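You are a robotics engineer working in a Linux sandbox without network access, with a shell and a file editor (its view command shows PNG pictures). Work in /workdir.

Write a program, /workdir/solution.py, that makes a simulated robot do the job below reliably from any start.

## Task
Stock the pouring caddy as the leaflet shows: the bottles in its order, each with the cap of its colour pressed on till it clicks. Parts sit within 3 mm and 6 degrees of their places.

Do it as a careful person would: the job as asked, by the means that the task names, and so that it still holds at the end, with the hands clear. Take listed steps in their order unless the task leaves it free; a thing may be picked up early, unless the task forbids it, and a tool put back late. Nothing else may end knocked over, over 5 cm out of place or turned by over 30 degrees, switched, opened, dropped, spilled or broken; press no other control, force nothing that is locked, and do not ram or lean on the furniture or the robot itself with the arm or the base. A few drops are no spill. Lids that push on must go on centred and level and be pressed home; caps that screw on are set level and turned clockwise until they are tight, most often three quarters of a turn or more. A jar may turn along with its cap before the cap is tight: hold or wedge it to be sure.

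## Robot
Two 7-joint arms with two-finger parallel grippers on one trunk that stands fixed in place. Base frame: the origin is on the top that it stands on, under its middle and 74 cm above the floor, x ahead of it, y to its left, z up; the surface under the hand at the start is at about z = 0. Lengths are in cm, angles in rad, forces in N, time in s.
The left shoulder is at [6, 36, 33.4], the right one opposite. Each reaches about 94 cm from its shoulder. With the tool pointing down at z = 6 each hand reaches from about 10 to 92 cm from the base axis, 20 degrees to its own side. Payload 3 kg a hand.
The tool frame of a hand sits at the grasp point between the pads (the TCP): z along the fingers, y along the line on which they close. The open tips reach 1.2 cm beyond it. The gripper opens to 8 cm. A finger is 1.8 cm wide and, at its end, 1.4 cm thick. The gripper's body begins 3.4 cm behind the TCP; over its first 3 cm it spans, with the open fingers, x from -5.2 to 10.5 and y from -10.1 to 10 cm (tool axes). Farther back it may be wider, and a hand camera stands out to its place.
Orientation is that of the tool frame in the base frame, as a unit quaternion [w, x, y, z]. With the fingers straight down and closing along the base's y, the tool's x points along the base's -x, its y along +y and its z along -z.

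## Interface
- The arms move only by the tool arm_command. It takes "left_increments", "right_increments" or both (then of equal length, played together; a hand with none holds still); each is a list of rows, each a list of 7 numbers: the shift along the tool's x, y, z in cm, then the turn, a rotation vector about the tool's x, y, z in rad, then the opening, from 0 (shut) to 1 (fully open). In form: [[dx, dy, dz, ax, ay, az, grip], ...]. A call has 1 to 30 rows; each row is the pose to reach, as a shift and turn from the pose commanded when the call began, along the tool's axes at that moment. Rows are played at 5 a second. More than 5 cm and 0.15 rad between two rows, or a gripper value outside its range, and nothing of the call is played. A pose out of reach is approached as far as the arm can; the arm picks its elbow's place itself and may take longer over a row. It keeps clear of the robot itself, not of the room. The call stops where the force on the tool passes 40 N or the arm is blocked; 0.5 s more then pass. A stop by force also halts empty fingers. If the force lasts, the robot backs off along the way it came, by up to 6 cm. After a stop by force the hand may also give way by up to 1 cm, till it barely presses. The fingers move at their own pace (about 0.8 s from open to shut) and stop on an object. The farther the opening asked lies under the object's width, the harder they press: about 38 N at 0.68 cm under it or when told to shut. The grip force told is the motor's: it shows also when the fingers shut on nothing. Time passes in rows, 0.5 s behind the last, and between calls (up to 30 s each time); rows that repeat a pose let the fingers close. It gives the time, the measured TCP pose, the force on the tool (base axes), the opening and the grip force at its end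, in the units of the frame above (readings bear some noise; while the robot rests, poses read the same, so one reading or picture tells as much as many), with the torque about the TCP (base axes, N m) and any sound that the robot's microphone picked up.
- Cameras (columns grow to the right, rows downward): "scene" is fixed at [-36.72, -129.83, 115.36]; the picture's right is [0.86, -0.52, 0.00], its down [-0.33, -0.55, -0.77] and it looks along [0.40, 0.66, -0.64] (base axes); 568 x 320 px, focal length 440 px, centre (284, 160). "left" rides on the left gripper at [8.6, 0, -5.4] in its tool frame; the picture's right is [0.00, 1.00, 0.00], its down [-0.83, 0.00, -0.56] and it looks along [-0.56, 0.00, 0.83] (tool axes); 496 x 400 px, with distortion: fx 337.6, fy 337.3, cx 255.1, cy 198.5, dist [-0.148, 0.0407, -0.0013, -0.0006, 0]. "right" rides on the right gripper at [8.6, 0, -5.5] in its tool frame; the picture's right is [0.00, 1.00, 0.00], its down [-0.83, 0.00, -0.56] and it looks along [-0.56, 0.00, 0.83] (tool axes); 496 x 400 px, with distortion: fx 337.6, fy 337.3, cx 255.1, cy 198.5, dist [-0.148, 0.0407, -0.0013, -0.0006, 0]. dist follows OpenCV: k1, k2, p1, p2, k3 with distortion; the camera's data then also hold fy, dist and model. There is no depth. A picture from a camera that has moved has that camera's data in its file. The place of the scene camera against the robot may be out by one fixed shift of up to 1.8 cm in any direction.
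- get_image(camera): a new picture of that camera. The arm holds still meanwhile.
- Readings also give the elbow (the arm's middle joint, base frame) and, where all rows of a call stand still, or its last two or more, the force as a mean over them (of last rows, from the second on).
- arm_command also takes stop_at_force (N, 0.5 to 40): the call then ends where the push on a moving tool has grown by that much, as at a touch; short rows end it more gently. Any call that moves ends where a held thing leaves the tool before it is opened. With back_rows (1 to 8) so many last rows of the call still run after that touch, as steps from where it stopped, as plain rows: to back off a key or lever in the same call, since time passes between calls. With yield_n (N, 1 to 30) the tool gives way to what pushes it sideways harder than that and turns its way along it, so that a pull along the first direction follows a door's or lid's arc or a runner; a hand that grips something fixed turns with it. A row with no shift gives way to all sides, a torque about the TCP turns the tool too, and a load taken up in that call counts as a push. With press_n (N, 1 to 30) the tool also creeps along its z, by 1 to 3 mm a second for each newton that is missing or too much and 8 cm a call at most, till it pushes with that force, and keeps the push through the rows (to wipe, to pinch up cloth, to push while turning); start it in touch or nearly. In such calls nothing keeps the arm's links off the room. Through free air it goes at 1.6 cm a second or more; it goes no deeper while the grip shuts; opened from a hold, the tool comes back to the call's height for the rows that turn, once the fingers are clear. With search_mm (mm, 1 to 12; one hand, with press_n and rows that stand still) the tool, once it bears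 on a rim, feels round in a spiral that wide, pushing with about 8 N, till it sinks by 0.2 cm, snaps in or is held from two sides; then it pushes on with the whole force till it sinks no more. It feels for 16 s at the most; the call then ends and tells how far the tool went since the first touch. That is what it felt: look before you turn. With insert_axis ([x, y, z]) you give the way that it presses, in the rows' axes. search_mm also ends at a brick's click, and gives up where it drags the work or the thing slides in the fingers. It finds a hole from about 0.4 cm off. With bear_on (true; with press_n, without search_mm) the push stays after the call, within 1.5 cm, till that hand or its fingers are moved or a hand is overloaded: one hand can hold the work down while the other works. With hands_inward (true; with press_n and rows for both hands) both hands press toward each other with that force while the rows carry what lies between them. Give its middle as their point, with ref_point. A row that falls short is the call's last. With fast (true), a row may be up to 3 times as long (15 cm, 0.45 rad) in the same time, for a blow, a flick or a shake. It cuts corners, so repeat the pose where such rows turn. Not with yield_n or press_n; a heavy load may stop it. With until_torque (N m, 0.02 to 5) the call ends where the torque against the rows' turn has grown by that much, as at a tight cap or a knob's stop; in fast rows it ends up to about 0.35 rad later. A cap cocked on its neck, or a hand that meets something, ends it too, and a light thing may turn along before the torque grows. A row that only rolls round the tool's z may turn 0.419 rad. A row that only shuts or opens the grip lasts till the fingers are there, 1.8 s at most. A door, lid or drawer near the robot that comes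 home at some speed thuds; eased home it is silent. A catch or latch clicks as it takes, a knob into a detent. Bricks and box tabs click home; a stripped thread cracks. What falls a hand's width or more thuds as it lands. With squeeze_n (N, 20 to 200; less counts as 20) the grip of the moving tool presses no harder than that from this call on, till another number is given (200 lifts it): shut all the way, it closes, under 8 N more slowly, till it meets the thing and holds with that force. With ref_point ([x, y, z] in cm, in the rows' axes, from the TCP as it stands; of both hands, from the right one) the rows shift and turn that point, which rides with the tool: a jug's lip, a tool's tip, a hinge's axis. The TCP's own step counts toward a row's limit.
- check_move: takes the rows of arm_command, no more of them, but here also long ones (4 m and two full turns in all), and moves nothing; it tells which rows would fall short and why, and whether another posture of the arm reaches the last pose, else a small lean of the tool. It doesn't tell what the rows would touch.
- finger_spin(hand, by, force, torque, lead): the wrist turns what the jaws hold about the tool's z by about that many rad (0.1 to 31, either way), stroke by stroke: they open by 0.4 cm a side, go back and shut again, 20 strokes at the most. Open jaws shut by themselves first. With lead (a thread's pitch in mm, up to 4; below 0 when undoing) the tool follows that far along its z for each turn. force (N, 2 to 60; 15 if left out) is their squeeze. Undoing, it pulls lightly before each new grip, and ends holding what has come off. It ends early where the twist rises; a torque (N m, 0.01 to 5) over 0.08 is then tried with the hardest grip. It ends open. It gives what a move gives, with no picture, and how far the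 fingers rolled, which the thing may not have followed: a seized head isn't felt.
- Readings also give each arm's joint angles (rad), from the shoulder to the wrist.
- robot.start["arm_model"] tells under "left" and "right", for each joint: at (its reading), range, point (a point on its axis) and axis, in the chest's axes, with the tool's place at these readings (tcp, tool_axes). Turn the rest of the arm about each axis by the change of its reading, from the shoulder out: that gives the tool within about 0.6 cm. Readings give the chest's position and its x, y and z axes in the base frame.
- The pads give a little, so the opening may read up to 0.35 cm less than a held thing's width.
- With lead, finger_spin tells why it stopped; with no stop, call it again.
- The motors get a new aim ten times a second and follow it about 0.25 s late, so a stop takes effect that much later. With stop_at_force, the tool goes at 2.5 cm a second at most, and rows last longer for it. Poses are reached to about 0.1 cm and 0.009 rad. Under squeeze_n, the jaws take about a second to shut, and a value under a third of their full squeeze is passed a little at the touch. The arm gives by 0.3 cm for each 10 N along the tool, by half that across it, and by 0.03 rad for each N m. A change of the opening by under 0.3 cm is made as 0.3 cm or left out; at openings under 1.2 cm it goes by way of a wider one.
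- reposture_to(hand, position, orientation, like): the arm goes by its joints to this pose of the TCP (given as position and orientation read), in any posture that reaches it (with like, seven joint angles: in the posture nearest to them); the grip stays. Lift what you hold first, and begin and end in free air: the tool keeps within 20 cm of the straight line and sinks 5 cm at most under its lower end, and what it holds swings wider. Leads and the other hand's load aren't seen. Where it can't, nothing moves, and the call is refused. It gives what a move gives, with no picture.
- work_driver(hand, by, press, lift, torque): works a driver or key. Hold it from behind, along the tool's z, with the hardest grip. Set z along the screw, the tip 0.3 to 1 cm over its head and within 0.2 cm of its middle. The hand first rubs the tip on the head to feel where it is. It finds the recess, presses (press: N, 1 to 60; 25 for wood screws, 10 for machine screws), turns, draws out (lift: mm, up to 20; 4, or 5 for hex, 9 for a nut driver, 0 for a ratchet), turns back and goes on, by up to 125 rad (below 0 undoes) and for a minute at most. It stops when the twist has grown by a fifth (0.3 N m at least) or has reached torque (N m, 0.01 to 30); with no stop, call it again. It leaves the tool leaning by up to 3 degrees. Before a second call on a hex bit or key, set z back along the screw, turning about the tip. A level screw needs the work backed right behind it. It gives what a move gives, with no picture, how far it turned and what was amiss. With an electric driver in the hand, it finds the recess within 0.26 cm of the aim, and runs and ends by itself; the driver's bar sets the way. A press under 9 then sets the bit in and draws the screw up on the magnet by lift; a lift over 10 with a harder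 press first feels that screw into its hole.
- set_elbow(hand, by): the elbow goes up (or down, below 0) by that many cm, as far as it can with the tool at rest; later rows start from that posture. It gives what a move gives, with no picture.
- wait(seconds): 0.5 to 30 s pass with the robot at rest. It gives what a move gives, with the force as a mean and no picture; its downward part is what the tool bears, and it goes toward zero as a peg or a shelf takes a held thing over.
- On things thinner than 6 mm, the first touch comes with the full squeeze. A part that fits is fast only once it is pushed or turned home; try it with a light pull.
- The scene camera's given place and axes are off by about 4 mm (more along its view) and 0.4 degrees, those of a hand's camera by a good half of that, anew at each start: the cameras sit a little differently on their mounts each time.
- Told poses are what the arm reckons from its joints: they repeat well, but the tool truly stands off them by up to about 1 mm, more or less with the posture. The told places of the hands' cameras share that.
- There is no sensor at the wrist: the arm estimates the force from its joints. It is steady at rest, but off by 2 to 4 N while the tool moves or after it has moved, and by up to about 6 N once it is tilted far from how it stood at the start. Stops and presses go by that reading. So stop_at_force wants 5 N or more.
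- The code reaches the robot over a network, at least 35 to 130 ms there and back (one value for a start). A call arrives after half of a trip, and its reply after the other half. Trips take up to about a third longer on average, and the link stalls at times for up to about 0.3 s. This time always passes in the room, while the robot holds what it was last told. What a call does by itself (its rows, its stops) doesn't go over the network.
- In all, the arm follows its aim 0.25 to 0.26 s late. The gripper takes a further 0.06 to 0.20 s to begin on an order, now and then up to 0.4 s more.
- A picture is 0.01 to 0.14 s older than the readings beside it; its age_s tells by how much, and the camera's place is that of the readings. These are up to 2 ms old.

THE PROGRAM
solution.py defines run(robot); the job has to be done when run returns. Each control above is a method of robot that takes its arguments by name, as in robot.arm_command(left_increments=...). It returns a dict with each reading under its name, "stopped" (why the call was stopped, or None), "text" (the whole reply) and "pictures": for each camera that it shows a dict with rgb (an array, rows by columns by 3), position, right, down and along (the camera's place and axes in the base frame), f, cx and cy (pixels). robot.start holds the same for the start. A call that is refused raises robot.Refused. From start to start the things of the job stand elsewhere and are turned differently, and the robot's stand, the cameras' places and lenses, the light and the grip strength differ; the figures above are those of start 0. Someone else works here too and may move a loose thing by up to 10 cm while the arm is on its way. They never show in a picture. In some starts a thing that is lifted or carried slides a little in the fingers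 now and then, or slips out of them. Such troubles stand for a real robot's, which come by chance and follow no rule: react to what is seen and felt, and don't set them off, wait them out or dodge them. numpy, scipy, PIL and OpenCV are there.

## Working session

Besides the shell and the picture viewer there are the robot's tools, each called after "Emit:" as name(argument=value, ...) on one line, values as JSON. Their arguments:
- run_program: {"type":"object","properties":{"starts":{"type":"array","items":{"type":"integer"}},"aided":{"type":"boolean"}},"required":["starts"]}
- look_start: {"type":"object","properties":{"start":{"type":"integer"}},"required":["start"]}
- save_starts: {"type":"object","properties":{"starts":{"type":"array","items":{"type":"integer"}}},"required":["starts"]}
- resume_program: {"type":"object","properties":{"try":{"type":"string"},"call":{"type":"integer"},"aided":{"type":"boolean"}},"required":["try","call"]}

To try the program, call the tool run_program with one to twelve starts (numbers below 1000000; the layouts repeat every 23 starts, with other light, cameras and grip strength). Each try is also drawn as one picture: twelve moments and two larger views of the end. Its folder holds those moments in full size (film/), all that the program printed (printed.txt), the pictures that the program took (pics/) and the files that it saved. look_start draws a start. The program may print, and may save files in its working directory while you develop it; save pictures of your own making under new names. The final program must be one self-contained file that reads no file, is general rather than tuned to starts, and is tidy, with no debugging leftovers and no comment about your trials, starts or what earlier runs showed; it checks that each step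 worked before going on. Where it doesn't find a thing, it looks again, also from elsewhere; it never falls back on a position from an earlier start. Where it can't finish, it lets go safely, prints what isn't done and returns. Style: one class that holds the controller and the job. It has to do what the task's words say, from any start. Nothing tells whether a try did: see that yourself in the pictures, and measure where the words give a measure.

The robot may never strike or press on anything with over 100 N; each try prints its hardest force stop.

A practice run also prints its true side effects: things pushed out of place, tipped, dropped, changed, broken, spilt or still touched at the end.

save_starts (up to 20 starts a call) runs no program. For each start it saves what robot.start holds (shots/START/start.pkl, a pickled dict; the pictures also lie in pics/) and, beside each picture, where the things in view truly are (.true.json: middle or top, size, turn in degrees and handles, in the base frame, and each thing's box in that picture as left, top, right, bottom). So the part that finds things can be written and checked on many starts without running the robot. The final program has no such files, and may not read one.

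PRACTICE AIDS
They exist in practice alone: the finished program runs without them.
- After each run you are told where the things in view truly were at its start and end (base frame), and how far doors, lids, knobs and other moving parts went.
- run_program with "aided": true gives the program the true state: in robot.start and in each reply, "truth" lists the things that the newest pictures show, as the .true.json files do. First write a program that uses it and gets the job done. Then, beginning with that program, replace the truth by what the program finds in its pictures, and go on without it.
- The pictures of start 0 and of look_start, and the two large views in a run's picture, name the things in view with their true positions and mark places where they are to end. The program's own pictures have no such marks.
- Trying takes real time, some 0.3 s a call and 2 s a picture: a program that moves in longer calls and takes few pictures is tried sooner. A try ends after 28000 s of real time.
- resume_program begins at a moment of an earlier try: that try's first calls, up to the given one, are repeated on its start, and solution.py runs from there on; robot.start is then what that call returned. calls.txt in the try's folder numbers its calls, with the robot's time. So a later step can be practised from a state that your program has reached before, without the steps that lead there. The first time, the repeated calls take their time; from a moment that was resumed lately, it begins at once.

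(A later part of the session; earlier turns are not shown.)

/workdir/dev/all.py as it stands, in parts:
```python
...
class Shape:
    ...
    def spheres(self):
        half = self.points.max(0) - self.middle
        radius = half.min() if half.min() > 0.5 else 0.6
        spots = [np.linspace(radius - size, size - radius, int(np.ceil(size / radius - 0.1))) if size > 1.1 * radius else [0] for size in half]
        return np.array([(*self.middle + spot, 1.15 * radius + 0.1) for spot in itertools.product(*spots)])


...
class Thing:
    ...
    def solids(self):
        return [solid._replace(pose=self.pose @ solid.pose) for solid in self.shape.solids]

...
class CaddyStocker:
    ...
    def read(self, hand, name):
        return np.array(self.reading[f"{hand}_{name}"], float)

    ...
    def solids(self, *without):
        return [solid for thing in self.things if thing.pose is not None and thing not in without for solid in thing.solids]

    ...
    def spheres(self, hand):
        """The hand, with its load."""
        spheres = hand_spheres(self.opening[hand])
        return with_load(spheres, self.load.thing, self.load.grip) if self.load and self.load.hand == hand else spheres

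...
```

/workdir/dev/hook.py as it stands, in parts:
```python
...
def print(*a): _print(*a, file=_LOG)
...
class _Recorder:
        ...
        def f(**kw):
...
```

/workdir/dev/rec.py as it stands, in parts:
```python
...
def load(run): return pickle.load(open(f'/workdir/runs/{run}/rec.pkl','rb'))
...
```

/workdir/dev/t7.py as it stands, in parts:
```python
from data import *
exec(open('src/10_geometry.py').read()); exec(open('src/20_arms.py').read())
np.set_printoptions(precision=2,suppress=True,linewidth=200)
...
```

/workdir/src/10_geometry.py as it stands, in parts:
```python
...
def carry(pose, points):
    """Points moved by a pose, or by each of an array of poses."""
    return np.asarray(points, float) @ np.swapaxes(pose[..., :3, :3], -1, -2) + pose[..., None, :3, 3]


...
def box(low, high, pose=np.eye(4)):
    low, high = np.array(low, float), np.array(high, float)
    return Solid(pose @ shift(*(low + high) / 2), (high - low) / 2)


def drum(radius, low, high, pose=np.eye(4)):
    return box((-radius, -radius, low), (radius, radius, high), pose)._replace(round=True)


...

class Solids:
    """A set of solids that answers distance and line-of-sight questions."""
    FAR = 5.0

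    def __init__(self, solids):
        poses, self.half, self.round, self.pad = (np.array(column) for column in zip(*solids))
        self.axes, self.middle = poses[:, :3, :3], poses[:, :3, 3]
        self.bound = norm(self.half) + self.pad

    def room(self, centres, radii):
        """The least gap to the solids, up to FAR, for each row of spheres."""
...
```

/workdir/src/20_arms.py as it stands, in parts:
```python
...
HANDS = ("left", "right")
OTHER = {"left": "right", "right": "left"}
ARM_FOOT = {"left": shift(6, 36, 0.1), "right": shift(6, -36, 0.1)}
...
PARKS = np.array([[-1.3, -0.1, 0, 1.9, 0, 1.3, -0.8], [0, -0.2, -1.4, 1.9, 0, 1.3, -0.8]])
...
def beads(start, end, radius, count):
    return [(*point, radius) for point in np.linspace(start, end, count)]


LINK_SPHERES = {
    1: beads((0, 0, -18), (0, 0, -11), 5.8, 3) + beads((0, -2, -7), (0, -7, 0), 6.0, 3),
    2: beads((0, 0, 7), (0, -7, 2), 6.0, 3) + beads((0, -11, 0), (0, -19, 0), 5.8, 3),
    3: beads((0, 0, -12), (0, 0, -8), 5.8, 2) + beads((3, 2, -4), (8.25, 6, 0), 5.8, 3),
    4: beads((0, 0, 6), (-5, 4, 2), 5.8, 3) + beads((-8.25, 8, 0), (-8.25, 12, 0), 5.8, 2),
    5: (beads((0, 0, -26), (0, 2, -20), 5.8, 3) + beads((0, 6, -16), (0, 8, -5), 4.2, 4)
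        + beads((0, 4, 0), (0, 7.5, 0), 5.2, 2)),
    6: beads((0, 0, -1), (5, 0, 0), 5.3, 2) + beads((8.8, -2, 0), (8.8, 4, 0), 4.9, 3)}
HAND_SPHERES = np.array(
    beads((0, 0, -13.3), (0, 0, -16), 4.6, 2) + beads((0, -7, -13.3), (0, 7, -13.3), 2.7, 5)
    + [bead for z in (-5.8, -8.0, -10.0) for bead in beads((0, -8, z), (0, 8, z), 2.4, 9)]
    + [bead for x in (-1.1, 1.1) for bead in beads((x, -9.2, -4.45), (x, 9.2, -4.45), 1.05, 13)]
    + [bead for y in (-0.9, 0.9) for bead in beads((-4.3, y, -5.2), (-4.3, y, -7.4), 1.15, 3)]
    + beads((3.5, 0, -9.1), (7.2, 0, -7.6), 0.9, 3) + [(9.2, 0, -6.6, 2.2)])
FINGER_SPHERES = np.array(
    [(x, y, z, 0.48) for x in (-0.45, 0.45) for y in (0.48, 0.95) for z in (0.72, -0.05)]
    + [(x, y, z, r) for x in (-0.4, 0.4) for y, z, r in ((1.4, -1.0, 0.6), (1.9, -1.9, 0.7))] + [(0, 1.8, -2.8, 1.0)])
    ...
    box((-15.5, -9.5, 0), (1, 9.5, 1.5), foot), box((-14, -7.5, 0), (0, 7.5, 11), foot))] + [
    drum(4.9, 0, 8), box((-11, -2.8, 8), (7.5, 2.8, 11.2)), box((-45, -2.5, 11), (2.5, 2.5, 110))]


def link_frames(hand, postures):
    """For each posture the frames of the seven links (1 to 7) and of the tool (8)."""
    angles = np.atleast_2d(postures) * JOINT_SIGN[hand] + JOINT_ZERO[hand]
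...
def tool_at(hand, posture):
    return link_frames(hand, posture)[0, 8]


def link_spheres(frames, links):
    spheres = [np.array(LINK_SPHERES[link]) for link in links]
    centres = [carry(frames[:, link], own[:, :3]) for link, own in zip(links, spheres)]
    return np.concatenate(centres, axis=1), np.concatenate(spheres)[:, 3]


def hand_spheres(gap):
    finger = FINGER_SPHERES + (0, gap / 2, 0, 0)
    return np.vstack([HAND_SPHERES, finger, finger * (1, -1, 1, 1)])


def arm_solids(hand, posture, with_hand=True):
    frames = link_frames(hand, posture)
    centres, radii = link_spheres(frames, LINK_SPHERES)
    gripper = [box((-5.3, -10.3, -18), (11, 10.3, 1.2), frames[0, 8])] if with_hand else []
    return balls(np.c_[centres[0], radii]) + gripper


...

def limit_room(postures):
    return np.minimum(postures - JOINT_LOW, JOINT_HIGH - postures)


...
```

```bash
cd /workdir && cat src/70_handling.py src/80_job.py
```

```text
    # ---- planning picks and places

    def reach(self, hand, grip, thing, poses, costs=(0.0,)):
        """The cheapest way to hold the thing by that grip in one of the poses, if there is one."""
        poses = (np.array(poses)[:, None] @ thing.shape.turns).reshape(-1, 4, 4)
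        tools = poses @ grip.pose
        costs = np.repeat(costs, thing.shape.spins) + grip.cost + 3 * np.abs(tools[:, 2, 1])
        spheres = hand_spheres(opening_for(grip))
        centres = carry(tools, spheres[:, :3])
        usable = np.flatnonzero((tools[:, 2, 2] < -0.4) & ((centres[..., 2] - spheres[:, 3]).min(1) > 0.05))
        scene = Solids(TRUNK + self.room_solids + self.solids(thing))
        for part, least, wanted in ((slice(len(HAND_SPHERES)), 0.3, 0.8), (slice(len(HAND_SPHERES), None), 0.05, 0.3)):
            if len(usable):
                gaps = scene.room(np.hstack([centres[usable, part] + height * UP for height in (0, 1.2, 2.5, 4.5)]), np.tile(spheres[part, 3], 4))
                costs[usable] += 3 * np.exp(-np.maximum(gaps, 0) / wanted)
                usable = usable[gaps > least]
        if not len(usable):
            return None
        postures, index = solve_postures(hand, tools[usable], 41)
        costs = costs[usable[index]] + self.effort(hand, postures)
        best = np.argsort(costs)[:400]
        for park in self.parks(OTHER[hand]) if len(best) else ():
            if found := self.descent(hand, grip, thing, park, postures[best], poses[usable[index[best]]], costs[best]):
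                return found
        return None

    def descent(self, hand, grip, thing, park, postures, poses, costs):
        """Of the postures that hold the thing in the poses, the cheapest to which the arm can come down."""
        scene, spheres = self.scene(hand, park, 0, thing), hand_spheres(opening_for(grip))
        gaps = self.room(hand, postures, scene, spheres[:7])
        if gaps.max() <= 0:
            return None
        postures, poses, costs = (values[gaps > 0] for values in (postures, poses, costs + 2 * np.exp(-np.maximum(gaps, 0) / 1.5)))
        loaded, tools = with_load(spheres, thing, grip), poses @ grip.pose
        full = CRUISE - (carry(tools[0], loaded[:, :3])[:, 2] - loaded[:, 3]).min()
        heights = np.linspace(0, max(full, 7), 13)
        beyond = np.maximum(heights - thing.shape.clearing, 0)
        outward = unit((tools - ARM_FOOT[hand])[:, :3, 3] * (1, 1, 0))
        for extra, slant in enumerate((0 * outward, -tools[:, :3, 2] * (1, 1, 0), outward, 2 * outward - 0.5 * UP, np.eye(3)[0] + 0 * outward)):
            paths, counts = shifted(hand, postures, heights[:, None, None] * UP + beyond[:, None, None] * slant)
            totals, found = costs + 0.15 * (len(heights) - counts), []
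            hopeful = [option for option in np.argsort(totals) if counts[option] > 4]
            for option in hopeful[:8] + hopeful[8::6]:
                if found and totals[option] > min(found)[0]:
                    break
                path = paths[option, :counts[option]]
                gaps = np.where(beyond[:len(path)] > 0, self.room(hand, path, scene, loaded), self.room(hand, path, scene, spheres))
                path = path[:np.argmin(np.r_[gaps > np.linspace(0, 0.8, 13)[:len(path)], False])]
                if len(path) > 4:
                    to_thing = self.room(hand, path, Solids(replace(thing, pose=poses[option]).solids), spheres)
                    free = np.flatnonzero((np.minimum(gaps[:len(path)], to_thing) > 1.5) & (beyond[:len(path)] > 0))
                    if len(free):
                        found.append((costs[option] + 0.15 * (len(heights) - 1 - free[-1]), option, free[-1]))
            if found:
                cost, option, top = min(found)
                return Reach(cost + min(extra, 1), hand, grip, poses[option], paths[option, top], park)
        return None

    def loose_grips(self, cap):
        """Ways to snatch a cap out of a corner, whichever way it lies."""
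        yaws, tilts, offsets = self.rng.uniform((0, 0, -0.5), (2 * np.pi, 0.87, 0.5), (1500, 3)).T
        tools = shift(*cap.middle + 0.6 * UP) @ turn("z", yaws) @ turn("y", tilts) @ DOWN
        tools[:, :3, 3] += offsets[:, None] * unit(tools[:, :3, 0] * (1, 1, 0))
        spheres = hand_spheres(3.7)
        gaps = Solids(TRUNK + self.room_solids + self.solids(cap)).room(carry(tools, spheres[:, :3]), spheres[:, 3])
        return [Grip(inverse(cap.pose) @ tool, 2.8, 5, True) for tool in tools[gaps > min(0.5 * gaps.max(), 1)][:25]]

    def reach_seat(self, hand, grip, thing):
        """Like reach, for the thing's seat; what slides in far may be let go above it."""
        drops = np.arange(0, max(thing.shape.entry - 1.5, 0.1), 0.5)
        return None if grip.loose else self.reach(hand, grip, thing, [shift(z=drop) @ thing.goal for drop in drops], drops)

    def free_places(self, thing, near):
        """Places on the table where the thing can be put down, the roomy and near ones first."""
        clearance = CELL * ndimage.distance_transform_edt(np.pad(self.free, 1))[1:-1:10, 1:-1:10].ravel()
        places = self.grid[::10, ::10].reshape(-1, 3)
        clear = Solids(self.solids(thing) + TRUNK).room(places[:, None] + UP, np.array([3.0])) + 3
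        clearance = np.minimum(clearance, clear + 4 * (clear > 7.9))
        order = np.argsort(norm(places - near) - 4 * clearance + np.abs(places[:, 0] - 35))
        chosen = []
        for place in places[order][clearance[order] > min(thing.shape.radius, 4) + 2]:
            if all(norm(place - other) > 9 for other in chosen):
                chosen.append(place)
        return chosen[:10]

    def reach_stopover(self, hand, grip, thing, finishers):
        """A way to put the thing down so that one of the finishers, a hand and a grip, can take it on."""
        options = []
        for place in self.free_places(thing, thing.goal[:3, 3]):
            for rest in thing.shape.rests[:2]:
                for angle in around(1 if thing.shape.spins == ROUND and rest[2, 2] > 0.9 else 8):
                    pose = shift(*place) @ turn("z", angle) @ rest
                    put = self.reach(hand, grip, thing, [pose])
                    takes = put and [take.cost for finisher in finishers if (take := self.reach(*finisher, thing, [pose]))]
                    if takes or put and not finishers:
                        options.append(put._replace(cost=put.cost + min(takes, default=0)))
            if len(options) > 2:
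                break
        return min(options, key=lambda option: option.cost, default=None)

    def finishers(self, thing):
        """The hands and grips with which the thing can be seated."""
        return [(hand, grip) for hand in HANDS for grip in thing.shape.grips if self.reach_seat(hand, grip, thing)]

    def plan_pick(self, thing):
        """The best way to take the thing: so that it can be seated at once, else by way of a stopover."""
        picks, direct = [], []
        for grip, hand in itertools.product(sorted(thing.shape.grips, key=lambda grip: grip.cost), HANDS):
            if direct and 2 * grip.cost + 2 > min(direct)[0]:
                break
            if pick := self.reach(hand, grip, thing, [thing.pose]):
                picks.append(pick)
                if put := self.reach_seat(hand, grip, thing):
                    direct.append((pick.cost + put.cost, len(picks) - 1))
        if direct:
            return picks[min(direct)[1]]
        if thing.shape is CAP and all(pick.cost > 9 for pick in picks):
            picks += filter(None, (self.reach(hand, grip, thing, [thing.pose]) for grip in self.loose_grips(thing) for hand in HANDS))
        finishers = self.finishers(thing)
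        for pick in sorted(picks, key=lambda pick: pick.cost)[:4] if finishers else ():
            if self.reach_stopover(pick.hand, pick.grip, thing, finishers):
                return pick
        raise Setback(f"neither hand can take the {thing} to its place")

    # ---- picking and placing

    def held(self):
        """The load, as it is now in the hand."""
        return replace(self.load.thing, pose=self.tool(self.load.hand) @ inverse(self.load.grip.pose))

    def settle(self, hand, goal, point, tolerance):
        """Nudges the tool until a point that rides with it is where it would be with the tool at the goal."""
        for _ in range(4):
            tool = self.tool(hand)
            miss = (carry(goal, [point]) - carry(tool, [point]))[0]
            if norm(miss * (1, 1, 0.4)) < tolerance:
                break
            self.glide(hand, shift(*0.8 * miss) @ tool)

    def check_load(self):
        thing, hand, grip = self.load
        if not max(grip.width - (1.5 if grip.loose else 0.5), 0.08) < self.read(hand, "finger_gap") < grip.width + 0.3:
            self.last_seen[thing] = self.held().middle
            self.load = None
            raise Setback(f"the {thing} is not in the fingers")

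    def pick(self, thing):
        _, hand, grip, pose, posture, park = self.plan_pick(thing)
        hold = inverse(thing.pose) @ pose @ grip.pose
        self.travel(hand, posture, park)
        self.review(self.picture(hand), thing)
        if norm(thing.middle - carry(pose, [thing.shape.middle])[0]) > 0.7:
            raise Setback(f"the {thing} has shifted")
        self.opening[hand] = opening_for(grip)
        self.come_down(hand, thing.pose @ hold, thing.shape.clearing)
        self.review(self.picture(hand), thing)
        goal = thing.pose @ hold
        if stopped := self.glide(hand, shift(z=thing.shape.clearing - 0.5) @ goal, goal, stride=0.7, stop_at_force=7):
            raise Setback(stopped)
        self.settle(hand, goal, np.zeros(3), 0.13)
        slack = inverse(goal) @ self.tool(hand)
        self.set_fingers(hand, 0, squeeze_n=200 if thing.shape is CAP else 20)
        self.load = Load(thing, hand, grip._replace(pose=grip.pose @ shift(slack[0, 3], 0, slack[2, 3])))
        self.move(thing, None)
        thing.base, self.misses = None, 0
        self.check_load()
        self.rise(hand)
        self.check_load()

    def aim(self, host):
        """Looks at the load and at what it goes into, and corrects where both are taken to be."""
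        thing, hand, grip = self.load
        picture = self.picture(hand)
        self.check_load()
        spin = 0.01 * (thing.shape.spins < ROUND)
        axes = shift(*picture.tool[:3, 3]) @ turn("z", heading(picture.tool[:3, 1]) - np.pi / 2)
        kept, slid = (0.015, 0.015, 0.02, 0.008, 0.012, spin), (0.08, 0.03, 0.35, 0.01, 0.06, spin)
        found = clearest(*(sight(self.held(), [picture], self.solids(), spread, axes) for spread in (kept, slid)))
        if found.score > 0.4 * thing.shape.sure and not grip.loose:
            self.load = Load(thing, hand, grip._replace(pose=inverse(found.pose) @ picture.tool))
        self.review(picture, host)
        if host and host.base:
            spread = np.add(sliding(host, 0.04), (0, 0, 0.02, 0, 0, 0))
            self.move(host, fit(host, [picture], self.solids(host) + self.held().solids, spread).pose)

    def slide_in(self, pose, entry):
        """Lowers the load to that pose, feeling for the opening if it meets the rim."""
        thing, hand, _ = self.load
        for may_search in (entry > 0, False):
            self.glide(hand, shift(z=pose[2, 3] - self.held().pose[2, 3] - 0.1) @ self.tool(hand), stride=0.4, stop_at_force=7)
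            self.check_load()
            if self.held().pose[2, 3] - pose[2, 3] < max(0.4, min(0.8, entry / 2)) and norm((self.held().pose - pose)[:2, 3]) < 0.7:
                return
            if may_search:
                self.play(hand, np.zeros((2, 6)), press_n=8, search_mm=min(4 + 2 * self.misses, 9), insert_axis=(-self.tool(hand)[2, :3]).tolist())
                self.check_load()
        self.misses += 1
        raise Setback(f"the {thing} does not go in")

    def press_on(self):
        """Presses the cap in the fingers down, ever harder, until it clicks."""
        cap, hand, _ = self.load
        for force in (22, 30, 37):
            if "snap" not in self.heard:
                self.glide(hand, shift(z=-1.8) @ self.tool(hand), stride=0.15, stop_at_force=force)
        if "snap" not in self.heard:
            self.misses += 1
            raise Setback(f"the {cap} has not clicked")

    def place(self, put, host):
        """Brings the load down as planned, into the host or onto the table, and lets go."""
        thing, hand, _ = self.load
        local = inverse(host.pose) @ put.pose if host else put.pose
        entry = thing.shape.entry - (put.pose - thing.goal)[2, 3] if host else 0
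        self.travel(hand, put.posture, put.park)
        for height in (thing.shape.clearing, entry + 0.35):
            self.aim(host)
            pose = host.pose @ local if host else local
            self.come_down(hand, pose @ self.load.grip.pose, height)
        self.settle(hand, shift(z=height) @ pose @ self.load.grip.pose, inverse(self.load.grip.pose)[:3, 3], 0.045 if host else 0.3)
        self.heard = ""
        self.slide_in(pose, entry)
        if host and thing.shape is CAP:
            self.press_on()
        self.set_fingers(hand, opening_for(self.load.grip))
        self.load = None
        thing.pose, thing.base = thing.goal if host else pose, host
        self.rise(hand)

    def deliver(self):
        thing, hand, grip = self.load
        seat = self.reach_seat(hand, grip, thing)
        stopover = (not seat or self.misses > 1) and self.reach_stopover(hand, grip, thing, self.finishers(thing))
        if stopover:
            self.place(stopover, None)
        elif seat:
            self.place(seat, thing.host)
        else:
            raise Setback(f"there is no place for the {thing}")

    # ---- the job

    def is_seated(self, thing, pictures):
        if not self.is_near_seat(thing, pictures):
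            self.move(thing, None)
            return False
        off = inverse(thing.goal) @ thing.pose
        return norm(off[:3, 3]) < 0.35 and lean(off) < 0.09

    def recover(self):
        """Gets the hands clear of the table after a setback."""
        for hand in HANDS:
            if self.load and self.load.hand == hand:
                with suppress(Setback):
                    self.check_load()
            if not self.load and self.opening[hand] == 0:
                self.set_fingers(hand, max(self.read(hand, "finger_gap") + 0.8, 1.3))
            self.rise(hand)
            if not self.load and self.opening[hand] < FULL_GAP:
                self.set_fingers(hand, FULL_GAP)

    def step(self, thing):
        """Takes the thing one move nearer to its seat."""
        for other in self.things:
            if other.pose is None and (other in self.last_seen or other is thing) and not (self.load and self.load.thing is other):
                self.find(other)
        if not self.load:
            if thing.shape is CAP and abs(thing.pose[2, 2]) < 0.5:
                self.face_cap(thing)
            self.pick(thing)
        hand = self.load.hand
        self.deliver()
        self.set_fingers(hand, FULL_GAP)
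        if thing.base is thing.host and (thing.shape is CAP or self.is_seated(thing, [self.picture(hand)])):
            self.done.add(thing)

    def put_in(self, thing):
        for _ in range(ATTEMPTS):
            try:
                self.step(thing)
            except Setback as setback:
                print(f"{thing}: {setback}")
                self.recover()
            if thing in self.done:
                return
        if self.load:
            self.let_go()

    def let_go(self):
        """Puts the load down on a free place of the table, however it is held."""
        thing, hand, grip = self.load
        for place in self.free_places(thing, self.held().middle):
            with suppress(Setback):
                if put := self.reach(hand, grip, thing, [shift(*place) @ turn("z", angle) for angle in around(4)], np.zeros(4)):
                    self.place(put, None)
                    self.move(thing, None)
                    return
            self.recover()
            if not self.load:
                return

    def start_up(self):
        """Lifts both hands and draws them back from whatever stands ahead."""
        for hand in HANDS:
            self.calibrate(hand, self.robot.start["pictures"][hand])
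            pose = self.tool(hand)
            pose[2, 3] = max(pose[2, 3], 39)
            self.glide(hand, pose)
            pose[0, 3] = min(pose[0, 3], 44)
            self.glide(hand, pose)

    def work(self):
        self.start_up()
        self.survey()
        for thing in self.stock:
            if thing.host is self.caddy or thing.host in self.done:
                self.put_in(thing)
        for thing in self.stock:
            if thing not in self.done:
                print(f"Not done: the {thing} is not in its place.")


def run(robot):
    CaddyStocker(robot).work()
```

```bash
cd /workdir && cat dev/hook.py dev/build.py dev/t17.py dev/t23.py dev/t29.py
```

```text
# ==== DEV HOOK (not in the final build)
import pickle as _pickle, time as _time, traceback as _tb, base64 as _b64, zlib as _zlib
np.set_printoptions(precision=2, suppress=True, linewidth=220)
_LOG = open("log.txt", "w", buffering=1) if __name__ != "__off__" else None
_print = print
def print(*a): _print(*a, file=_LOG)
_NAMES = {"caddy": "pouring caddy", "split cup": "split cup", "divider": "cup divider", "stirrer": "paint stirrer",
          "measuring cup": "measuring cup", "strainer": "flower strainer", "canvas": "small black canvas"}


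class _Recorder:
    def __init__(self, robot, first=0):
        self._r, self.log, self.n = robot, [], first
        self.Refused, self.start = robot.Refused, robot.start
        self.log.append(("start", {}, self.slim(robot.start)))
        self.truth = robot.start.get("truth")
        self.first = first

    @staticmethod
    def slim(r):
        r = dict(r)
        if r.get("pictures"):
            r["pictures"] = {c: {k: v for k, v in p.items() if k != "rgb"} for c, p in r["pictures"].items()}
        return r

    def __getattr__(self, name):
        def f(**kw):
            self.n += 1
            try:
                r = getattr(self._r, name)(**kw)
            except self._r.Refused as e:
                self.log.append((name, kw, str(e))); print(f"  [{self.n}] REFUSED", name, str(e)[:150])
                raise
            self.log.append((name, kw, self.slim(r)))
            if r.get("truth") is not None: self.truth = r["truth"]
            if r.get("stopped"): print(f"  [{self.n}] STOP {name}: {r['stopped'].split('; the commanded')[0].replace('the force on the tool changed by as much as was asked', 'touch')}")
            if r.get("heard"): print(f"  [{self.n}] HEARD {r['heard']}")
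            for line in (r.get("text") or "").split("\n"):
                if line and not line.startswith(("clock", "left", "right", "chest", "stops so far", "heard")) and name != "get_image" and "stopped" not in line[:10].lower(): print(f"  [{self.n}] TEXT {line[:200]}")
            return r
        return f


_clearest, _scores = clearest, []
def clearest(*s):
    _scores.append(np.array([x.score for x in s])); return _clearest(*s)


class _Dev(CaddyStocker):
    current = None
    notes, states, t0 = [], {}, _time.time()

    def say(self, *a):
        print(f"  [{self.robot.n}]", *a)

    def true_of(self, thing, near):
        name = _NAMES.get(thing.shape.name) or f"{thing.colour} {'paint bottle' if thing.shape is BOTTLE else 'spout cap'}"
        T = [t for t in self.robot.truth or [] if t["name"] == name]
        return min(T, key=lambda t: norm(np.array(t["centre"]) - near), default=None)

    def err(self, thing):
        if thing is None or thing.pose is None: return ""
        t = self.true_of(thing, thing.middle)
        return f"{thing} err {thing.middle - t['centre']} tilt {t['tilt']}" if t else ""

    def plain(self):
        index = lambda t: None if t is None else self.things.index(t)
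        return dict(things=[(t.pose, index(t.base)) for t in self.things], mount={h: m.copy() for h, m in self.mount.items()},
                    load=self.load and (index(self.load.thing), self.load.hand, tuple(self.load.grip)), wood=dict(self.wood))

    def picture(self, hand):
        p = super().picture(hand)
        self.notes.append((self.robot.n, self.plain()))
        return p

    def plan_pick(self, thing):
        t = _time.process_time(); r = super().plan_pick(thing)
        self.say(f"pick {thing} {thing.middle} {r.hand} lean {np.degrees(lean(r.pose @ r.grip.pose @ DOWN)):.0f} w{r.grip.width} cost {r.cost:.1f} q{r.posture} cpu {_time.process_time() - t:.1f}")
        return r

    def resight(self, thing, picture, solids):
        r = super().resight(thing, picture, solids)
        if thing is self.current or r.score < 0.6 * thing.shape.sure: self.say(f"resight {thing} {r.score:.2f} d {six_of(inverse(thing.pose) @ r.pose) * (1, 1, 1, 57.3, 57.3, 57.3)}")
        return r

    def settle(self, hand, goal, point, tolerance):
        n = self.robot.n; super().settle(hand, goal, point, tolerance)
        self.say(f"settle x{self.robot.n - n} miss {(carry(goal, [point]) - carry(self.tool(hand), [point]))[0]} rot {six_of(inverse(goal) @ self.tool(hand))[3:] * 57.3}", self.err(self.current) if not self.load else "")

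    def aim(self, host):
        g = self.load.grip.pose; h = host and host.pose
        _scores.clear(); super().aim(host)
        d = six_of(inverse(self.load.grip.pose) @ g)
        self.say(f"aim {_scores[0]} gap {self.read(self.load.hand, 'finger_gap'):.2f} dgrip {d[:3]} {d[3:] * 57.3} dhost {host and (host.pose - h)[:3, 3]}", self.err(self.held()), self.err(host))

    def place(self, put, host):
        self.say(f"put {'seat' if host else 'stopover'} {put.pose[:3, 3]} cost {put.cost:.1f} q{put.posture}")
        super().place(put, host)

    def set_fingers(self, hand, opening, **options):
        if self.load and opening > 0:
            self.say(f"release at {self.held().pose[:3, 3] - self.load.thing.goal[:3, 3]} F {self.read(hand, 'wrist_force')}")
        super().set_fingers(hand, opening, **options)

    def is_seated(self, thing, pictures):
        r = super().is_seated(thing, pictures)
        self.say("seated", r, _scores[-1], thing.pose is not None and six_of(inverse(thing.goal) @ thing.pose) * (1, 1, 1, 57.3, 57.3, 57.3), self.err(thing))
        return r

    def step(self, thing):
        self.current = thing
        if not self.load:
            st = self.plain(); index = self.things.index
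            st.update(reading={k: v for k, v in self.reading.items() if k not in ("pictures", "truth")}, opening=dict(self.opening), done=[index(t) for t in self.done],
                      last_seen={index(t): v for t, v in self.last_seen.items()}, room=[tuple(s) for s in self.room_solids], grid=(self.grid[0, 0], self.grid[-1, -1]), free=np.packbits(self.free),
                      data={k: v for k, v in self.pad_views["left"][0].data.items() if k != "rgb"}, thing=index(thing))
            self.states[self.robot.n] = st
        print(f"== [{self.robot.n}] t={self.reading['clock']:.0f} real={_time.time() - self.t0:.0f} {thing}")
        super().step(thing)

    def restore(self, st):
        T = self.things
        for t, (pose, base) in zip(T, st["things"]): t.pose, t.base = pose, None if base is None else T[base]
        self.load = st["load"] and Load(T[st["load"][0]], st["load"][1], Grip(*st["load"][2]))
        self.mount, self.wood, self.opening = st["mount"], st["wood"], st["opening"]
        self.reading = {**st["reading"], **self.reading}
        self.done, self.last_seen = {T[i] for i in st["done"]}, {T[i]: v for i, v in st["last_seen"].items()}
        self.room_solids = [Solid(*s) for s in st["room"]]
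        self.grid = table_grid(st["grid"][0], st["grid"][1] + CELL / 2)
        self.free = np.unpackbits(st["free"])[:self.grid[..., 0].size].reshape(self.grid.shape[:2]).astype(bool)
        view = Picture({**st["data"], "rgb": np.zeros((400, 496, 3), np.uint8)}, "left", np.eye(4), CAMERA, [])
        self.pad_views = {h: [view] * 5 for h in HANDS}

    def start_up(self):
        if not _STATE: super().start_up()

    def survey(self):
        if _STATE: return self.restore(_STATE)
        super().survey()
        print("survey: missing", [str(t) for t in self.things if t.pose is None], "caddy", self.caddy.middle)

    def put_in(self, thing):
        i = self.stock.index(thing)
        if thing in self.done or _STATE and i + 3 < _STATE["thing"]: return
        if _ONLY is None or i in _ONLY: super().put_in(thing)


def run(robot):
    r = _Recorder(robot, _FIRST)
    c = _Dev(r)
    try:
        c.work()
    except Exception:
        _tb.print_exc(file=_LOG); _tb.print_exc(file=__import__("sys").stdout)
    _print("not done:", [str(t) for t in c.stock if t not in c.done])
    _print(f"END calls {r.n} t={c.reading['clock']:.0f} real={_time.time() - c.t0:.0f} cpu={_time.process_time():.0f}")
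    _pickle.dump(dict(log=r.log, first=r.first, notes=c.notes, states=c.states), open("rec.pkl", "wb"))


"usage: build.py final | dev [only=0,1,2] [resume=RUN:CALL (my numbering)] [exp=FILE]"
import sys,glob,pickle,base64,zlib
src=''.join(open(f).read() for f in sorted(glob.glob('/workdir/src/[0-9]*.py')))
if sys.argv[1]=='dev':
    o=dict(a.split('=') for a in sys.argv[2:]); src+=open('/workdir/dev/hook.py').read()
    src+=f"_ONLY = {eval('['+o['only']+']') if 'only' in o else None}\n"
    if 'resume' in o:
        run,call=o['resume'].split(':'); call=int(call); d=pickle.load(open(f'/workdir/runs/{run}/rec.pkl','rb'))
        k=max(n for n in d['states'] if n<=call); st=d['states'][k]; log=d['log'][:call-d['first']+1]
        for n,note in d['notes']:
            if k<n<=call: st.update(note)
        for nm,kw,r in log:
            if isinstance(r,dict): st['reading'].update({a:b for a,b in r.items() if a not in('pictures','truth')})
            for h in('left','right'):
                if h+'_increments' in kw: st['opening'][h]=kw[h+'_increments'][-1][6]*8
        theirs=d.get('skew',0); theirs+=sum(isinstance(r,str) for _,_,r in log)
        print('resume_program call =',call-theirs)
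        src+=f"_FIRST = {call-theirs}\n_STATE = _pickle.loads(_zlib.decompress(_b64.b64decode({base64.b64encode(zlib.compress(pickle.dumps(st)))!r})))\n"
    else: src+="_FIRST, _STATE = 0, None\n"
    if 'exp' in o: src+=open(o['exp']).read()
compile(src,'s','exec'); open('/workdir/solution.py','w').write(src); print(len(src.split('\n')),'lines')
from t16 import *
def world(k):
    c=Off(survey(k)); W,room,c.grid,c.free=pickle.load(open(f'/workdir/dev/world{k}.pkl','rb')); c.room_solids=[Solid(*r) for r in room]
    for t,(p,b) in zip(c.things,W): t.pose=p; t.base=None if b is None else c.things[b]
    return c
def gname(t,g): 
    if g.loose: return 'L'
    i=[x.pose is g.pose for x in t.shape.grips].index(True)
    return f"L{i}" if g.loose else f"{np.degrees(lean(g.pose@DOWN)):.0f}{'ab'[i%2]}"+'e'*(g.width!=t.shape.grips[0].width)
if __name__=='__main__':
  for k in map(int,sys.argv[1:]):
    c=world(k); out=[]; t00=time.time()
    for t in c.stock:
        o=f'{t.colour[:2]}{t.shape.name[:3]}:'
        for n in range(3):
            try: p=c.plan_pick(t)
            except Setback as e: o+='FAIL(%d fin)'%len(c.finishers(t)); break
            put=c.reach_seat(p.hand,p.grip,t); o+=f'{p.hand[0]}{gname(t,p.grip)}/{p.cost:.0f}'+'*'*int(p.park[0]==0 or bool(put and put.park[0]==0))
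            if put: break
            put=c.reach_stopover(p.hand,p.grip,t,c.finishers(t)); t.pose=put.pose; o+='>'
        t.pose=t.goal; t.base=t.host; out.append(o if 'FAIL' in o or 'L' in o or float(o.split('/')[-1].strip('*'))>(13 if t.shape in (CAP,DIVIDER) else 7) else '')
    print(k,round(time.time()-t00),' '.join(filter(None,out)),flush=True)
"t23.py RUN CALL [stockidx]: planner on a saved state"
from v import *
def restored(run,call):
    R=Run(run); k=max(n for n in R.states if n<=call); st=R.states[k]; c=CaddyStocker(type('R',(),dict(start=st['reading']))); T=c.things
    for t,(p,b) in zip(T,st['things']): t.pose,t.base=p,None if b is None else T[b]
    c.mount,c.wood,c.opening=st['mount'],st['wood'],st['opening']; c.done={T[i] for i in st['done']}; c.last_seen={T[i]:v for i,v in st['last_seen'].items()}
    c.room_solids=[Solid(*s) for s in st['room']]; c.grid=table_grid(st['grid'][0],st['grid'][1]+CELL/2)
    c.free=np.unpackbits(st['free'])[:c.grid[...,0].size].reshape(c.grid.shape[:2]).astype(bool)
    return c,T[st['thing']]
if __name__=='__main__':
    c,t=restored(sys.argv[1],int(sys.argv[2]))
    if len(sys.argv)>3: t=c.stock[int(sys.argv[3])]
    print(t,t.middle,'goal',t.goal[:3,3],'leaflet',c.leaflet.pose[:3,3],[(s.pose[:3,3],s.half) for s in c.room_solids[3:]])
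    for g in t.shape.grips:
        for h in HANDS:
            p,q=c.reach(h,g,t,[t.pose]),c.reach_seat(h,g,t)
            if p or q: print(h,g.width,round(np.degrees(lean(g.pose@DOWN))),g.pose[:3,3],p and round(p.cost,1),q and round(q.cost,1))
"fits link spheres to the robot's own clearance limit"
from lib import *
import pickle
P=[p for p in pickle.load(open('postures.pkl','rb')) if p[0] in('edge','free','repo')]
hs=hand_spheres(4); nH=len(HAND_SPHERES)
L={k:np.array(v,float) for k,v in LINK_SPHERES.items()}
L[1]=np.array([(0,0,-16,5.6),(0,0,-11,5.7),(0,-2,-7,6),(0,-4.5,-3.5,6),(0,-7,0,6),(0,-3,0,5.5)]); L[2]=np.array([(0,0,7,6),(0,-3.5,4.5,6),(0,-7,2,6),(0,-11,0,5.8),(0,-15,0,5.8),(0,-19,0,5.8)])
L[6]=np.array([(0,0,-1,5.3),(5,0,0,5.3),(8.8,-3,0,4.6),(8.8,1,0,4.9),(8.8,4,0,4.6)])
sph=np.vstack([L[k] for k in range(1,7)]+[hs]); link=np.concatenate([[k]*len(L[k]) for k in range(1,7)]+[[8]*len(hs)]); N=len(sph); n0=N-len(hs)
free=np.arange(n0+7); grp=np.r_[np.full(n0+7,0),np.full(nH-11,1),np.full(4,2),np.full(len(hs)-nH,3)]
F=np.array([link_frames(p[3],p[4])[0] for p in P]); G=np.array([link_frames(OTHER[p[3]],p[5])[0] for p in P]); edge=np.array([p[0]=='edge' for p in P])
far=np.flatnonzero((link>=6)|(link==5)&(np.arange(N)>=np.argmax(link==5)+3)); up=np.flatnonzero(link<=2); mov=np.flatnonzero(link>=3); oth=np.flatnonzero(link<=4)
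x0=np.r_[sph[free].ravel(),0,0,0,0,8.8,14.5,0]; x=x0.copy(); M=1.5; mast=Solids(TRUNK[8:]); Solids.FAR=9.
def ev(x,idx,jac=False):
    s=sph.copy(); s[free]=x[:4*len(free)].reshape(-1,4); e=x[4*len(free):]; s[:,3]+=e[:4][grp]*(grp>0)
    out=np.zeros(len(idx)); J=np.zeros((len(idx),len(x))); who=[]
    for k,i in enumerate(idx):
        A=np.einsum('nab,nb->na',F[i][link][:,:3,:3],s[:,:3])+F[i][link][:,:3,3]; B=np.einsum('nab,nb->na',G[i][link[oth]][:,:3,:3],s[oth,:3])+G[i][link[oth]][:,:3,3]
        c=[]
        for a,b,Bp,FF,nm in((far,up,A[up],F,'own'),(mov,oth,B,G,'oth')):
            d=norm(A[a][:,None]-Bp)-s[a,3][:,None]-s[b,3]; u,v=np.unravel_index(d.argmin(),d.shape); c.append((d[u,v],nm,a[u],unit(A[a[u]]-Bp[v]),b[v],FF))
        for f in ARM_FOOT.values():
            D=A[mov]-f[:3,3]; o=np.c_[norm(D[:,:2])-e[4],D[:,2]-e[5]]; d=norm(np.maximum(o,0))+np.minimum(o.max(1),0)-s[mov,3]; u=d.argmin(); w=unit(np.maximum(o[u],0)) if o[u].max()>0 else np.array([1.,0])
            c.append((d[u],'base',mov[u],np.r_[unit(D[u,:2])*w[0],w[1]],w,None))
        d=mast.room(A[mov][:,None],s[mov,3][:,None])-e[6]; u=d.argmin(); c.append((d[u],'mast',mov[u],np.zeros(3),None,None))
        d,nm,a,n,b,FF=min(c,key=lambda t:t[0]); out[k]=d-M; who.append((nm,link[a],grp[a],link[b] if FF is not None else 0))
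        if a<len(free): J[k,4*a:4*a+3]+=n@F[i][link[a]][:3,:3]; J[k,4*a+3]-=1
        else: J[k,4*len(free)+grp[a]]-=1
        if FF is not None: J[k,4*b:4*b+3]-=n@FF[i][link[b]][:3,:3]; J[k,4*b+3]-=1
        elif nm=='base': J[k,-3:-1]-=b
        else: J[k,-1]-=1
    return out,J,who
g=ev(x,range(len(P)))[0]; idx=np.flatnonzero(edge|(g<2)); E=edge[idx]; print(len(idx),E.sum())
for it in range(14):
    r,J,who=ev(x,idx); w=np.where(E,1,.5*(r<0))/(1+(r/.6)**2)
    if it in(0,13): print(it,'edge',np.percentile(r[E],[1,5,25,50,75,95,99]).round(2),'free<0',np.percentile(r[~E],[.5,2,10]).round(2))
    lam=np.full(len(x),.25); lam[-7:]=.05
    x=x+.7*np.linalg.solve((J.T*w)@J+np.diag(lam+.3),-(J.T*w)@r-lam*(x-x0))
s=x[:4*len(free)].reshape(-1,4)
for k in(1,2,3,4,5,6,8): print(k,s[link[free]==k].round(1).tolist())
print(x[-7:])
import collections; by=collections.defaultdict(list)
for a,b in zip(np.array(who,object)[E],r[E]): by[tuple(a)].append(b)
for k,v in sorted(by.items(),key=lambda kv:-len(kv[1]))[:16]: print(*k,len(v),np.percentile(v,[0,10,50,90,100]).round(1),end='; ')
for k in np.flatnonzero(E&(r>1.3)): print('\n',P[idx[k]][1:4],who[k][0],r[k].round(1),P[idx[k]][4],tool_at(P[idx[k]][3],P[idx[k]][4])[:3,3].round(0),end='')
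```

```bash
cd /workdir && cp -r src src_ctx5 && python3 - <<'EOF'
import re
p='src/20_arms.py'; s=open(p).read()
a=s.index('LINK_SPHERES = {'); b=s.index('FINGER_SPHERES =')
s=s[:a]+'''LINK_SPHERES = {
    1: [(0, 0, -15.9, 5.5), (0, 0, -11.2, 4.9), (0, -1.1, -6.4, 4.8), (0, -3.2, -2.1, 5.7), (0, -8, 1.5, 5.7), (0, -3, 0, 5.6)],
    2: [(0, -1.7, 7.5, 6.1), (0, -3.4, 4.4, 6.0), (0, -7, 1.9, 5.8)] + beads((0, -11, 0), (0, -19, 0), 5.8, 3),
    3: beads((0, 0, -12), (0, 0, -8), 5.8, 2) + beads((3, 2, -4), (8.25, 6, 0), 5.8, 3),
    4: beads((0, 0, 6), (-5, 4, 2), 5.8, 3) + beads((-8.25, 8, 0), (-8.25, 12, 0), 5.8, 2),
    5: (beads((0, 0, -26), (0, 2, -20), 5.8, 3) + beads((0, 6, -16), (0, 6.3, -13), 4.2, 2)
        + beads((0, 6, -8.9), (0, 7.4, -4.6), 3.4, 2) + [(0, 4, 0, 5.1), (0, 8.1, 0.6, 4.8)]),
    6: [(-1.7, -1.2, 0.9, 5.2), (5, 0, 0, 5.3)] + beads((9, -2.9, 0), (8.4, 4.4, 0), 4.6, 3)}
HAND_SPHERES = np.array(
    beads((0, 0, -13.3), (0, 0, -16), 4.6, 2) + beads((0, -6.8, -12.7), (0, 6.8, -12.7), 2.2, 5)
    + [bead for z in (-5.8, -8.0, -10.0) for bead in beads((0, -8, z), (0, 8, z), 2.3, 9)]
    + [bead for x in (-1.1, 1.1) for bead in beads((x, -9.2, -4.45), (x, 9.2, -4.45), 1.05, 13)]
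    + [bead for y in (-0.9, 0.9) for bead in beads((-4.3, y, -5.2), (-4.3, y, -7.4), 1.15, 3)]
    + beads((3.5, 0, -9.1), (7.2, 0, -7.6), 0.9, 3) + [(9.2, 0, -6.6, 2.1)])
'''+s[b:]
s=s.replace('''box((-45, -2.5, 11), (2.5, 2.5, 110))]
''','''box((-45, -2.5, 11), (2.5, 2.5, 110))]
# The robot will not bring a hand or a link within this berth of its other links, or of a zone round each foot.
BERTH = 1.7
FOOT_ZONES = [drum(8.9, 0, 14.1, foot) for foot in ARM_FOOT.values()]
''')
s=s.replace('''def limit_room(postures):''','''def outer_room(frames, spheres, solids):
    """For each posture the gap from the arm, with a margin, and from the tool's spheres to the solids."""
    return np.minimum(solids.room(*link_spheres(frames, range(2, 7))) - 0.8, solids.room(carry(frames[:, 8], spheres[:, :3]), spheres[:, 3]))


def inner_room(frames, spheres, zones):
    """For each posture the gap beyond the berth from the arm to itself and to the zones; a load needs no berth."""
    bare = len(HAND_SPHERES) + 2 * len(FINGER_SPHERES)
    (upper, upper_radii), (wrist, wrist_radii) = link_spheres(frames, (1, 2)), link_spheres(frames, (5, 6))
    gripper, radii = carry(frames[:, 8], spheres[:, :3]), spheres[:, 3] + BERTH * (np.arange(len(spheres)) < bare)
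    far, far_radii = np.hstack([wrist[:, 3:], gripper]), np.r_[wrist_radii[3:] + BERTH, radii]
    return np.min([sphere_gap(far, far_radii, upper, upper_radii), sphere_gap(gripper[:, 7:], spheres[7:, 3], wrist[:, :5], wrist_radii[:5]),
                   zones.room(gripper[:, :bare], radii[:bare]), zones.room(*link_spheres(frames, range(3, 7))) - BERTH], axis=0)


def limit_room(postures):''')
open(p,'w').write(s)
p='src/10_geometry.py'; s=open(p).read()
s=s.replace('''class Solids:''','''def sphere_gap(centres, radii, others, other_radii):
    """For each row the least gap between two sets of spheres."""
    squares = (centres ** 2).sum(2)[:, :, None] + (others ** 2).sum(2)[:, None] - 2 * centres @ np.swapaxes(others, 1, 2)
    return (np.sqrt(np.abs(squares)) - radii[:, None] - other_radii).min((1, 2), initial=Solids.FAR)


class Solids:''')
open(p,'w').write(s)
EOF
cat dev/t16.py dev/lib.py dev/v.py dev/z.py; cat > dev/t31.py <<'EOF'
"checks inner_room against recorded limit postures"
from lib import *
import pickle
P=[p for p in pickle.load(open('postures.pkl','rb')) if p[0] in('edge','free','repo')]
hs=hand_spheres(4)
r=np.array([inner_room(link_frames(p[3],p[4]),hs,Solids(FOOT_ZONES+arm_solids(OTHER[p[3]],p[5])))[0] for p in P]); e=np.array([p[0]=='edge' for p in P])
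print('edge',e.sum(),np.percentile(r[e],[1,10,50,75,90,95,99]).round(2),'free',np.percentile(r[~e],[.5,2,10]).round(2))
for h in HANDS:
  for q in PARKS: f=link_frames(h,q); print(tool_at(h,q)[:3,3].round(0), np.abs(carry(f[:,8],hs[:,:3])[0,:,1]).max().round(0))
EOF
cd dev && python3 t31.py
```

```text
from lib import *
import time
class Off(CaddyStocker):
    def __init__(s,log):
        super().__init__(type('R',(),dict(start=log[0][2]))); s.Ps=calibrated(log); s.n=0
        for h in HANDS: s.reading[h+'_joint angles']=PARKS[0]
    def overview(s,*a):
        s.n+=1; return s.Ps if s.n==1 else []
def offline(k):
    c=Off(survey(k)); c.survey(); return c
if __name__=='__main__':
  ims=[]
  for k in map(int,sys.argv[1:]):
    t0=time.time(); c=offline(k); T=true_things(k); out=[]
    for t in c.things:
        if t.pose is None: out.append(f'MISSING {t}'); continue
        tt=[u for u in T if u.shape is t.shape and (u.colour==t.colour or t.shape is STIRRER)]
        if tt and (e:=min(norm(u.middle-t.middle) for u in tt))>.3: out.append(f'{t} {e:.2f}')
    print(k,round(time.time()-t0),'leaflet',c.leaflet.pose is not None and (c.leaflet.pose[:2,3].round(1),round(np.degrees(heading(c.leaflet.pose[:3,0])))),'walls',[round(float(x),0) for x in((r.pose[:2,3]-r.half[:2])[j] for r,j in zip(c.room_solids[:2],(0,1)))],'strangers',[(r.pose[:2,3]-(0,c.caddy.middle[1])).round().astype(int).tolist() for r in c.room_solids[3:]],out,flush=True)
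    pickle.dump(([(t.pose,c.things.index(t.base) if t.base else None) for t in c.things],c.room_solids and [tuple(r) for r in c.room_solids],c.grid,c.free),open(f'/workdir/dev/world{k}.pkl','wb'))
import sys,glob; sys.path.insert(0,'/workdir/dev')
from data import *
exec(compile(''.join(open(_f).read() for _f in sorted(glob.glob('/workdir/src/[0-9]*.py'))),'/workdir/dev/all.py','exec')); open('/workdir/dev/all.py','w').write(''.join(open(_f).read() for _f in sorted(glob.glob('/workdir/src/[0-9]*.py'))))
np.set_printoptions(precision=2,suppress=True,linewidth=220)
KINDS={'pouring caddy':(CADDY,'brown',0),'split cup':(SPLIT_CUP,'white',90),'cup divider':(DIVIDER,'teal',90),'paint stirrer':(STIRRER,'table',0),'measuring cup':(MEASURING_CUP,'sky',0),'flower strainer':(STRAINER,'pink',0),'small black canvas':(CANVAS,'black',0)}
def true_thing(t):
    n=t['name']
    if n.endswith('paint bottle'): sh,c,a=BOTTLE,n.split()[0],0
    elif n.endswith('spout cap'): sh,c,a=CAP,n.split()[0],0
    elif n in KINDS: sh,c,a=KINDS[n]
    else: return None
    return Thing(sh,c,shift(*t['centre'])@turn('z',np.radians(t['yaw']+a))@turn('y',-np.radians(t['tilt']) if t['tilt']>20 else 0)@shift(*-sh.middle))
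def true_things(s): return [t for t in map(true_thing,truth(s)) if t]
def tool_of(rd,h):
    T=shift(*rd[h+'_position']); T[:3,:3]=Rotation.from_quat(np.roll(rd[h+'_orientation'],-1)).as_matrix(); return T
def pictures_of(log,mounts=None):
    out=[]
    for i,c,p,rd,_ in pics(log):
        if c=='scene': continue
        T=tool_of(rd,c); o=OTHER[c]
        P=Picture(p,c,T,(mounts or {}).get(c,CAMERA),finger_solids(T,rd[c+'_finger_gap'])+TRUNK+arm_solids(o,np.array(rd[o+'_joint angles']))+arm_solids(c,np.array(rd[c+'_joint angles']),False)[:12])
        P.balance([]); P.index=i; P.rd=rd; out.append(P)
    return out
def draw(P,things,solids=(),sc=2,crop=None,col=(0,255,0)):
    im=cv2.resize(P.data['rgb'],None,fx=sc,fy=sc,interpolation=cv2.INTER_CUBIC); al=[]
    for t in things:
        pts,n,_=outline(P,t,solids); uv=(P.project(pts)+.5)*sc-.5 if len(pts) else np.zeros((0,2)); al.append(uv)
        for u in uv: cv2.circle(im,tuple(np.int32(u*16)),12,col,-1,shift=4)
    if crop:
        c=np.vstack(al).mean(0).astype(int); im=cv2.copyMakeBorder(im,crop,crop,crop,crop,0)[c[1]:c[1]+2*crop,c[0]:c[0]+2*crop]
    return np.ascontiguousarray(im[::-1,::-1])
def pad_mount(Ps):
    f=fit(Thing(PADS,'black',np.eye(4)),[replace(P,robot=[],tool=np.eye(4),mount=CAMERA) for P in Ps],[],(.14,.14,.3,.0015,.0015,.0015),CAMERA)
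    return inverse(f.pose)@CAMERA,f.score
def calibrated(log):
    Ps=pictures_of(log)
    for h in HANDS:
        own=[P for P in Ps if P.hand==h and P.rd[h+'_finger_gap']>7.95]
        if own:
            M=pad_mount(own[:4])[0]
            for P in Ps:
                if P.hand==h: P.mount=M
    return Ps
"v.py RUN a:b|i,j cols scale [crop=x0,y0,x1,y1] [draw] : montage of a run's pictures -> pics/m.png"
from lib import *
import os
class Run:
    def __init__(s,name):
        s.dir=sorted(glob.glob(f'/workdir/runs/{name}'))[-1]; d=pickle.load(open(s.dir+'/rec.pkl','rb')); s.log,s.first,s.notes,s.states=d['log'],d['first'],dict(d['notes']),d['states']
        s.files=sorted((f for f in glob.glob(s.dir+'/pics/*.png') if not os.path.basename(f).startswith('000')),key=lambda f:int(os.path.basename(f).split('_')[0]))
        s.shots=[i+s.first for i,(n,k,r) in enumerate(s.log) if n=='get_image']; s.files=s.files[-len(s.shots):]
    def reading(s,n):
        rd={}
        for nm,k,r in s.log[:n-s.first+1]:
            if isinstance(r,dict): rd.update(r)
        return rd
    def world(s,n):
        st=s.notes[n]; c=CaddyStocker(type('R',(),dict(start=s.reading(n))))
        for t,(p,b) in zip(c.things,st['things']): t.pose,t.base=p,None if b is None else c.things[b]
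        c.mount,c.wood=st['mount'],st['wood']; c.load=st['load'] and Load(c.things[st['load'][0]],st['load'][1],Grip(*st['load'][2]))
        for h in HANDS: c.opening[h]=float(c.read(h,'finger_gap'))
        return c
    def picture(s,n):
        c=s.world(n); h=s.log[n-s.first][1]['camera']; d=dict(s.log[n-s.first][2]['pictures'][h]); d['rgb']=cv2.imread(s.files[s.shots.index(n)])[...,::-1].copy()
        T=c.tool(h); arms=arm_solids(OTHER[h],c.posture(OTHER[h]))+arm_solids(h,c.posture(h),False)[:12]
        return Picture(d,h,T,c.mount[h],finger_solids(T,c.read(h,'finger_gap'))+TRUNK+arms,c.wood[h])
    def truth(s,n): return s.log[n-s.first][2].get('truth')
    def pick(s,spec):
        if ':' in spec: a,b=map(int,spec.split(':')); return [n for n in s.shots if a<=n<=b]
        return [min(s.shots,key=lambda n:abs(n-int(k))) for k in spec.split(',')]
if __name__=='__main__':
    R=Run(sys.argv[1]); ims=[]; sc=float(sys.argv[4]); o=dict((a+'=').split('=')[:2] for a in sys.argv[5:])
    for n in R.pick(sys.argv[2]):
        P=R.picture(n); c=R.world(n)
        T=[t for t in c.things if t.pose is not None and t is not c.leaflet]+([c.held()] if c.load and c.load.hand==P.hand else []) if 'draw' in o else []
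        im=cv2.resize(P.data['rgb'],None,fx=sc,fy=sc,interpolation=cv2.INTER_CUBIC if sc>1 else cv2.INTER_AREA)
        for t in T:
            if P.shows(t.probes).any():
                pts=outline(P,t,c.solids(t))[0]
                for u in (P.project(pts)+.5)*sc-.5 if len(pts) else []: cv2.circle(im,tuple(np.int32(u*16)),10,(0,255,0),-1,shift=4)
        im=np.ascontiguousarray(im[::-1,::-1])
        if 'crop' in o: x0,y0,x1,y1=(int(int(v)*sc) for v in o['crop'].split(',')); im=im[y0:y1,x0:x1].copy()
        cv2.putText(im,str(n),(3,14),0,.5,(255,0,0),1); ims.append(im)
    mont(ims,int(sys.argv[3]),'/workdir/pics/m.png',1)
"z.py RUN i,j thing_index half cols : zoomed crops around a thing (or the load) with its z axis drawn (red dot = foot)"
from v import *
R=Run(sys.argv[1]); ims=[]; half=int(sys.argv[4]); sc=180/half
for n in R.pick(sys.argv[2]):
    P=R.picture(n); c=R.world(n); t=c.stock[int(sys.argv[3])]
    if c.load and c.load.thing is t: t=c.held()
    if t.pose is None: continue
    u=P.project([t.middle])[0]; M=np.array([[-sc,0,180+sc*u[0]],[0,-sc,180+sc*u[1]]])
    im=cv2.warpAffine(P.data['rgb'],M,(360,360),flags=cv2.INTER_CUBIC)
    if len(sys.argv)>6:
        for q in P.project(outline(P,t,[])[0]): cv2.circle(im,tuple(np.int32(M@[*q,1])),1,(0,255,0),-1)
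    cv2.circle(im,tuple(np.int32(M@[*P.project([t.pose[:3,3]])[0],1])),2,(255,0,0),-1)
    cv2.putText(im,str(n),(3,14),0,.5,(255,0,0),1); ims.append(im)
mont(ims,int(sys.argv[5]),'/workdir/pics/m.png',1)
edge 703 [-1.81 -0.84 -0.32 -0.02  0.35  0.88  3.13] free [-1.86 -0.32  2.42]
[20. 88. 45.] 96.0
[14. 90. 41.] 98.0
[ 20. -88.  45.] 96.0
[ 14. -90.  41.] 98.0
```

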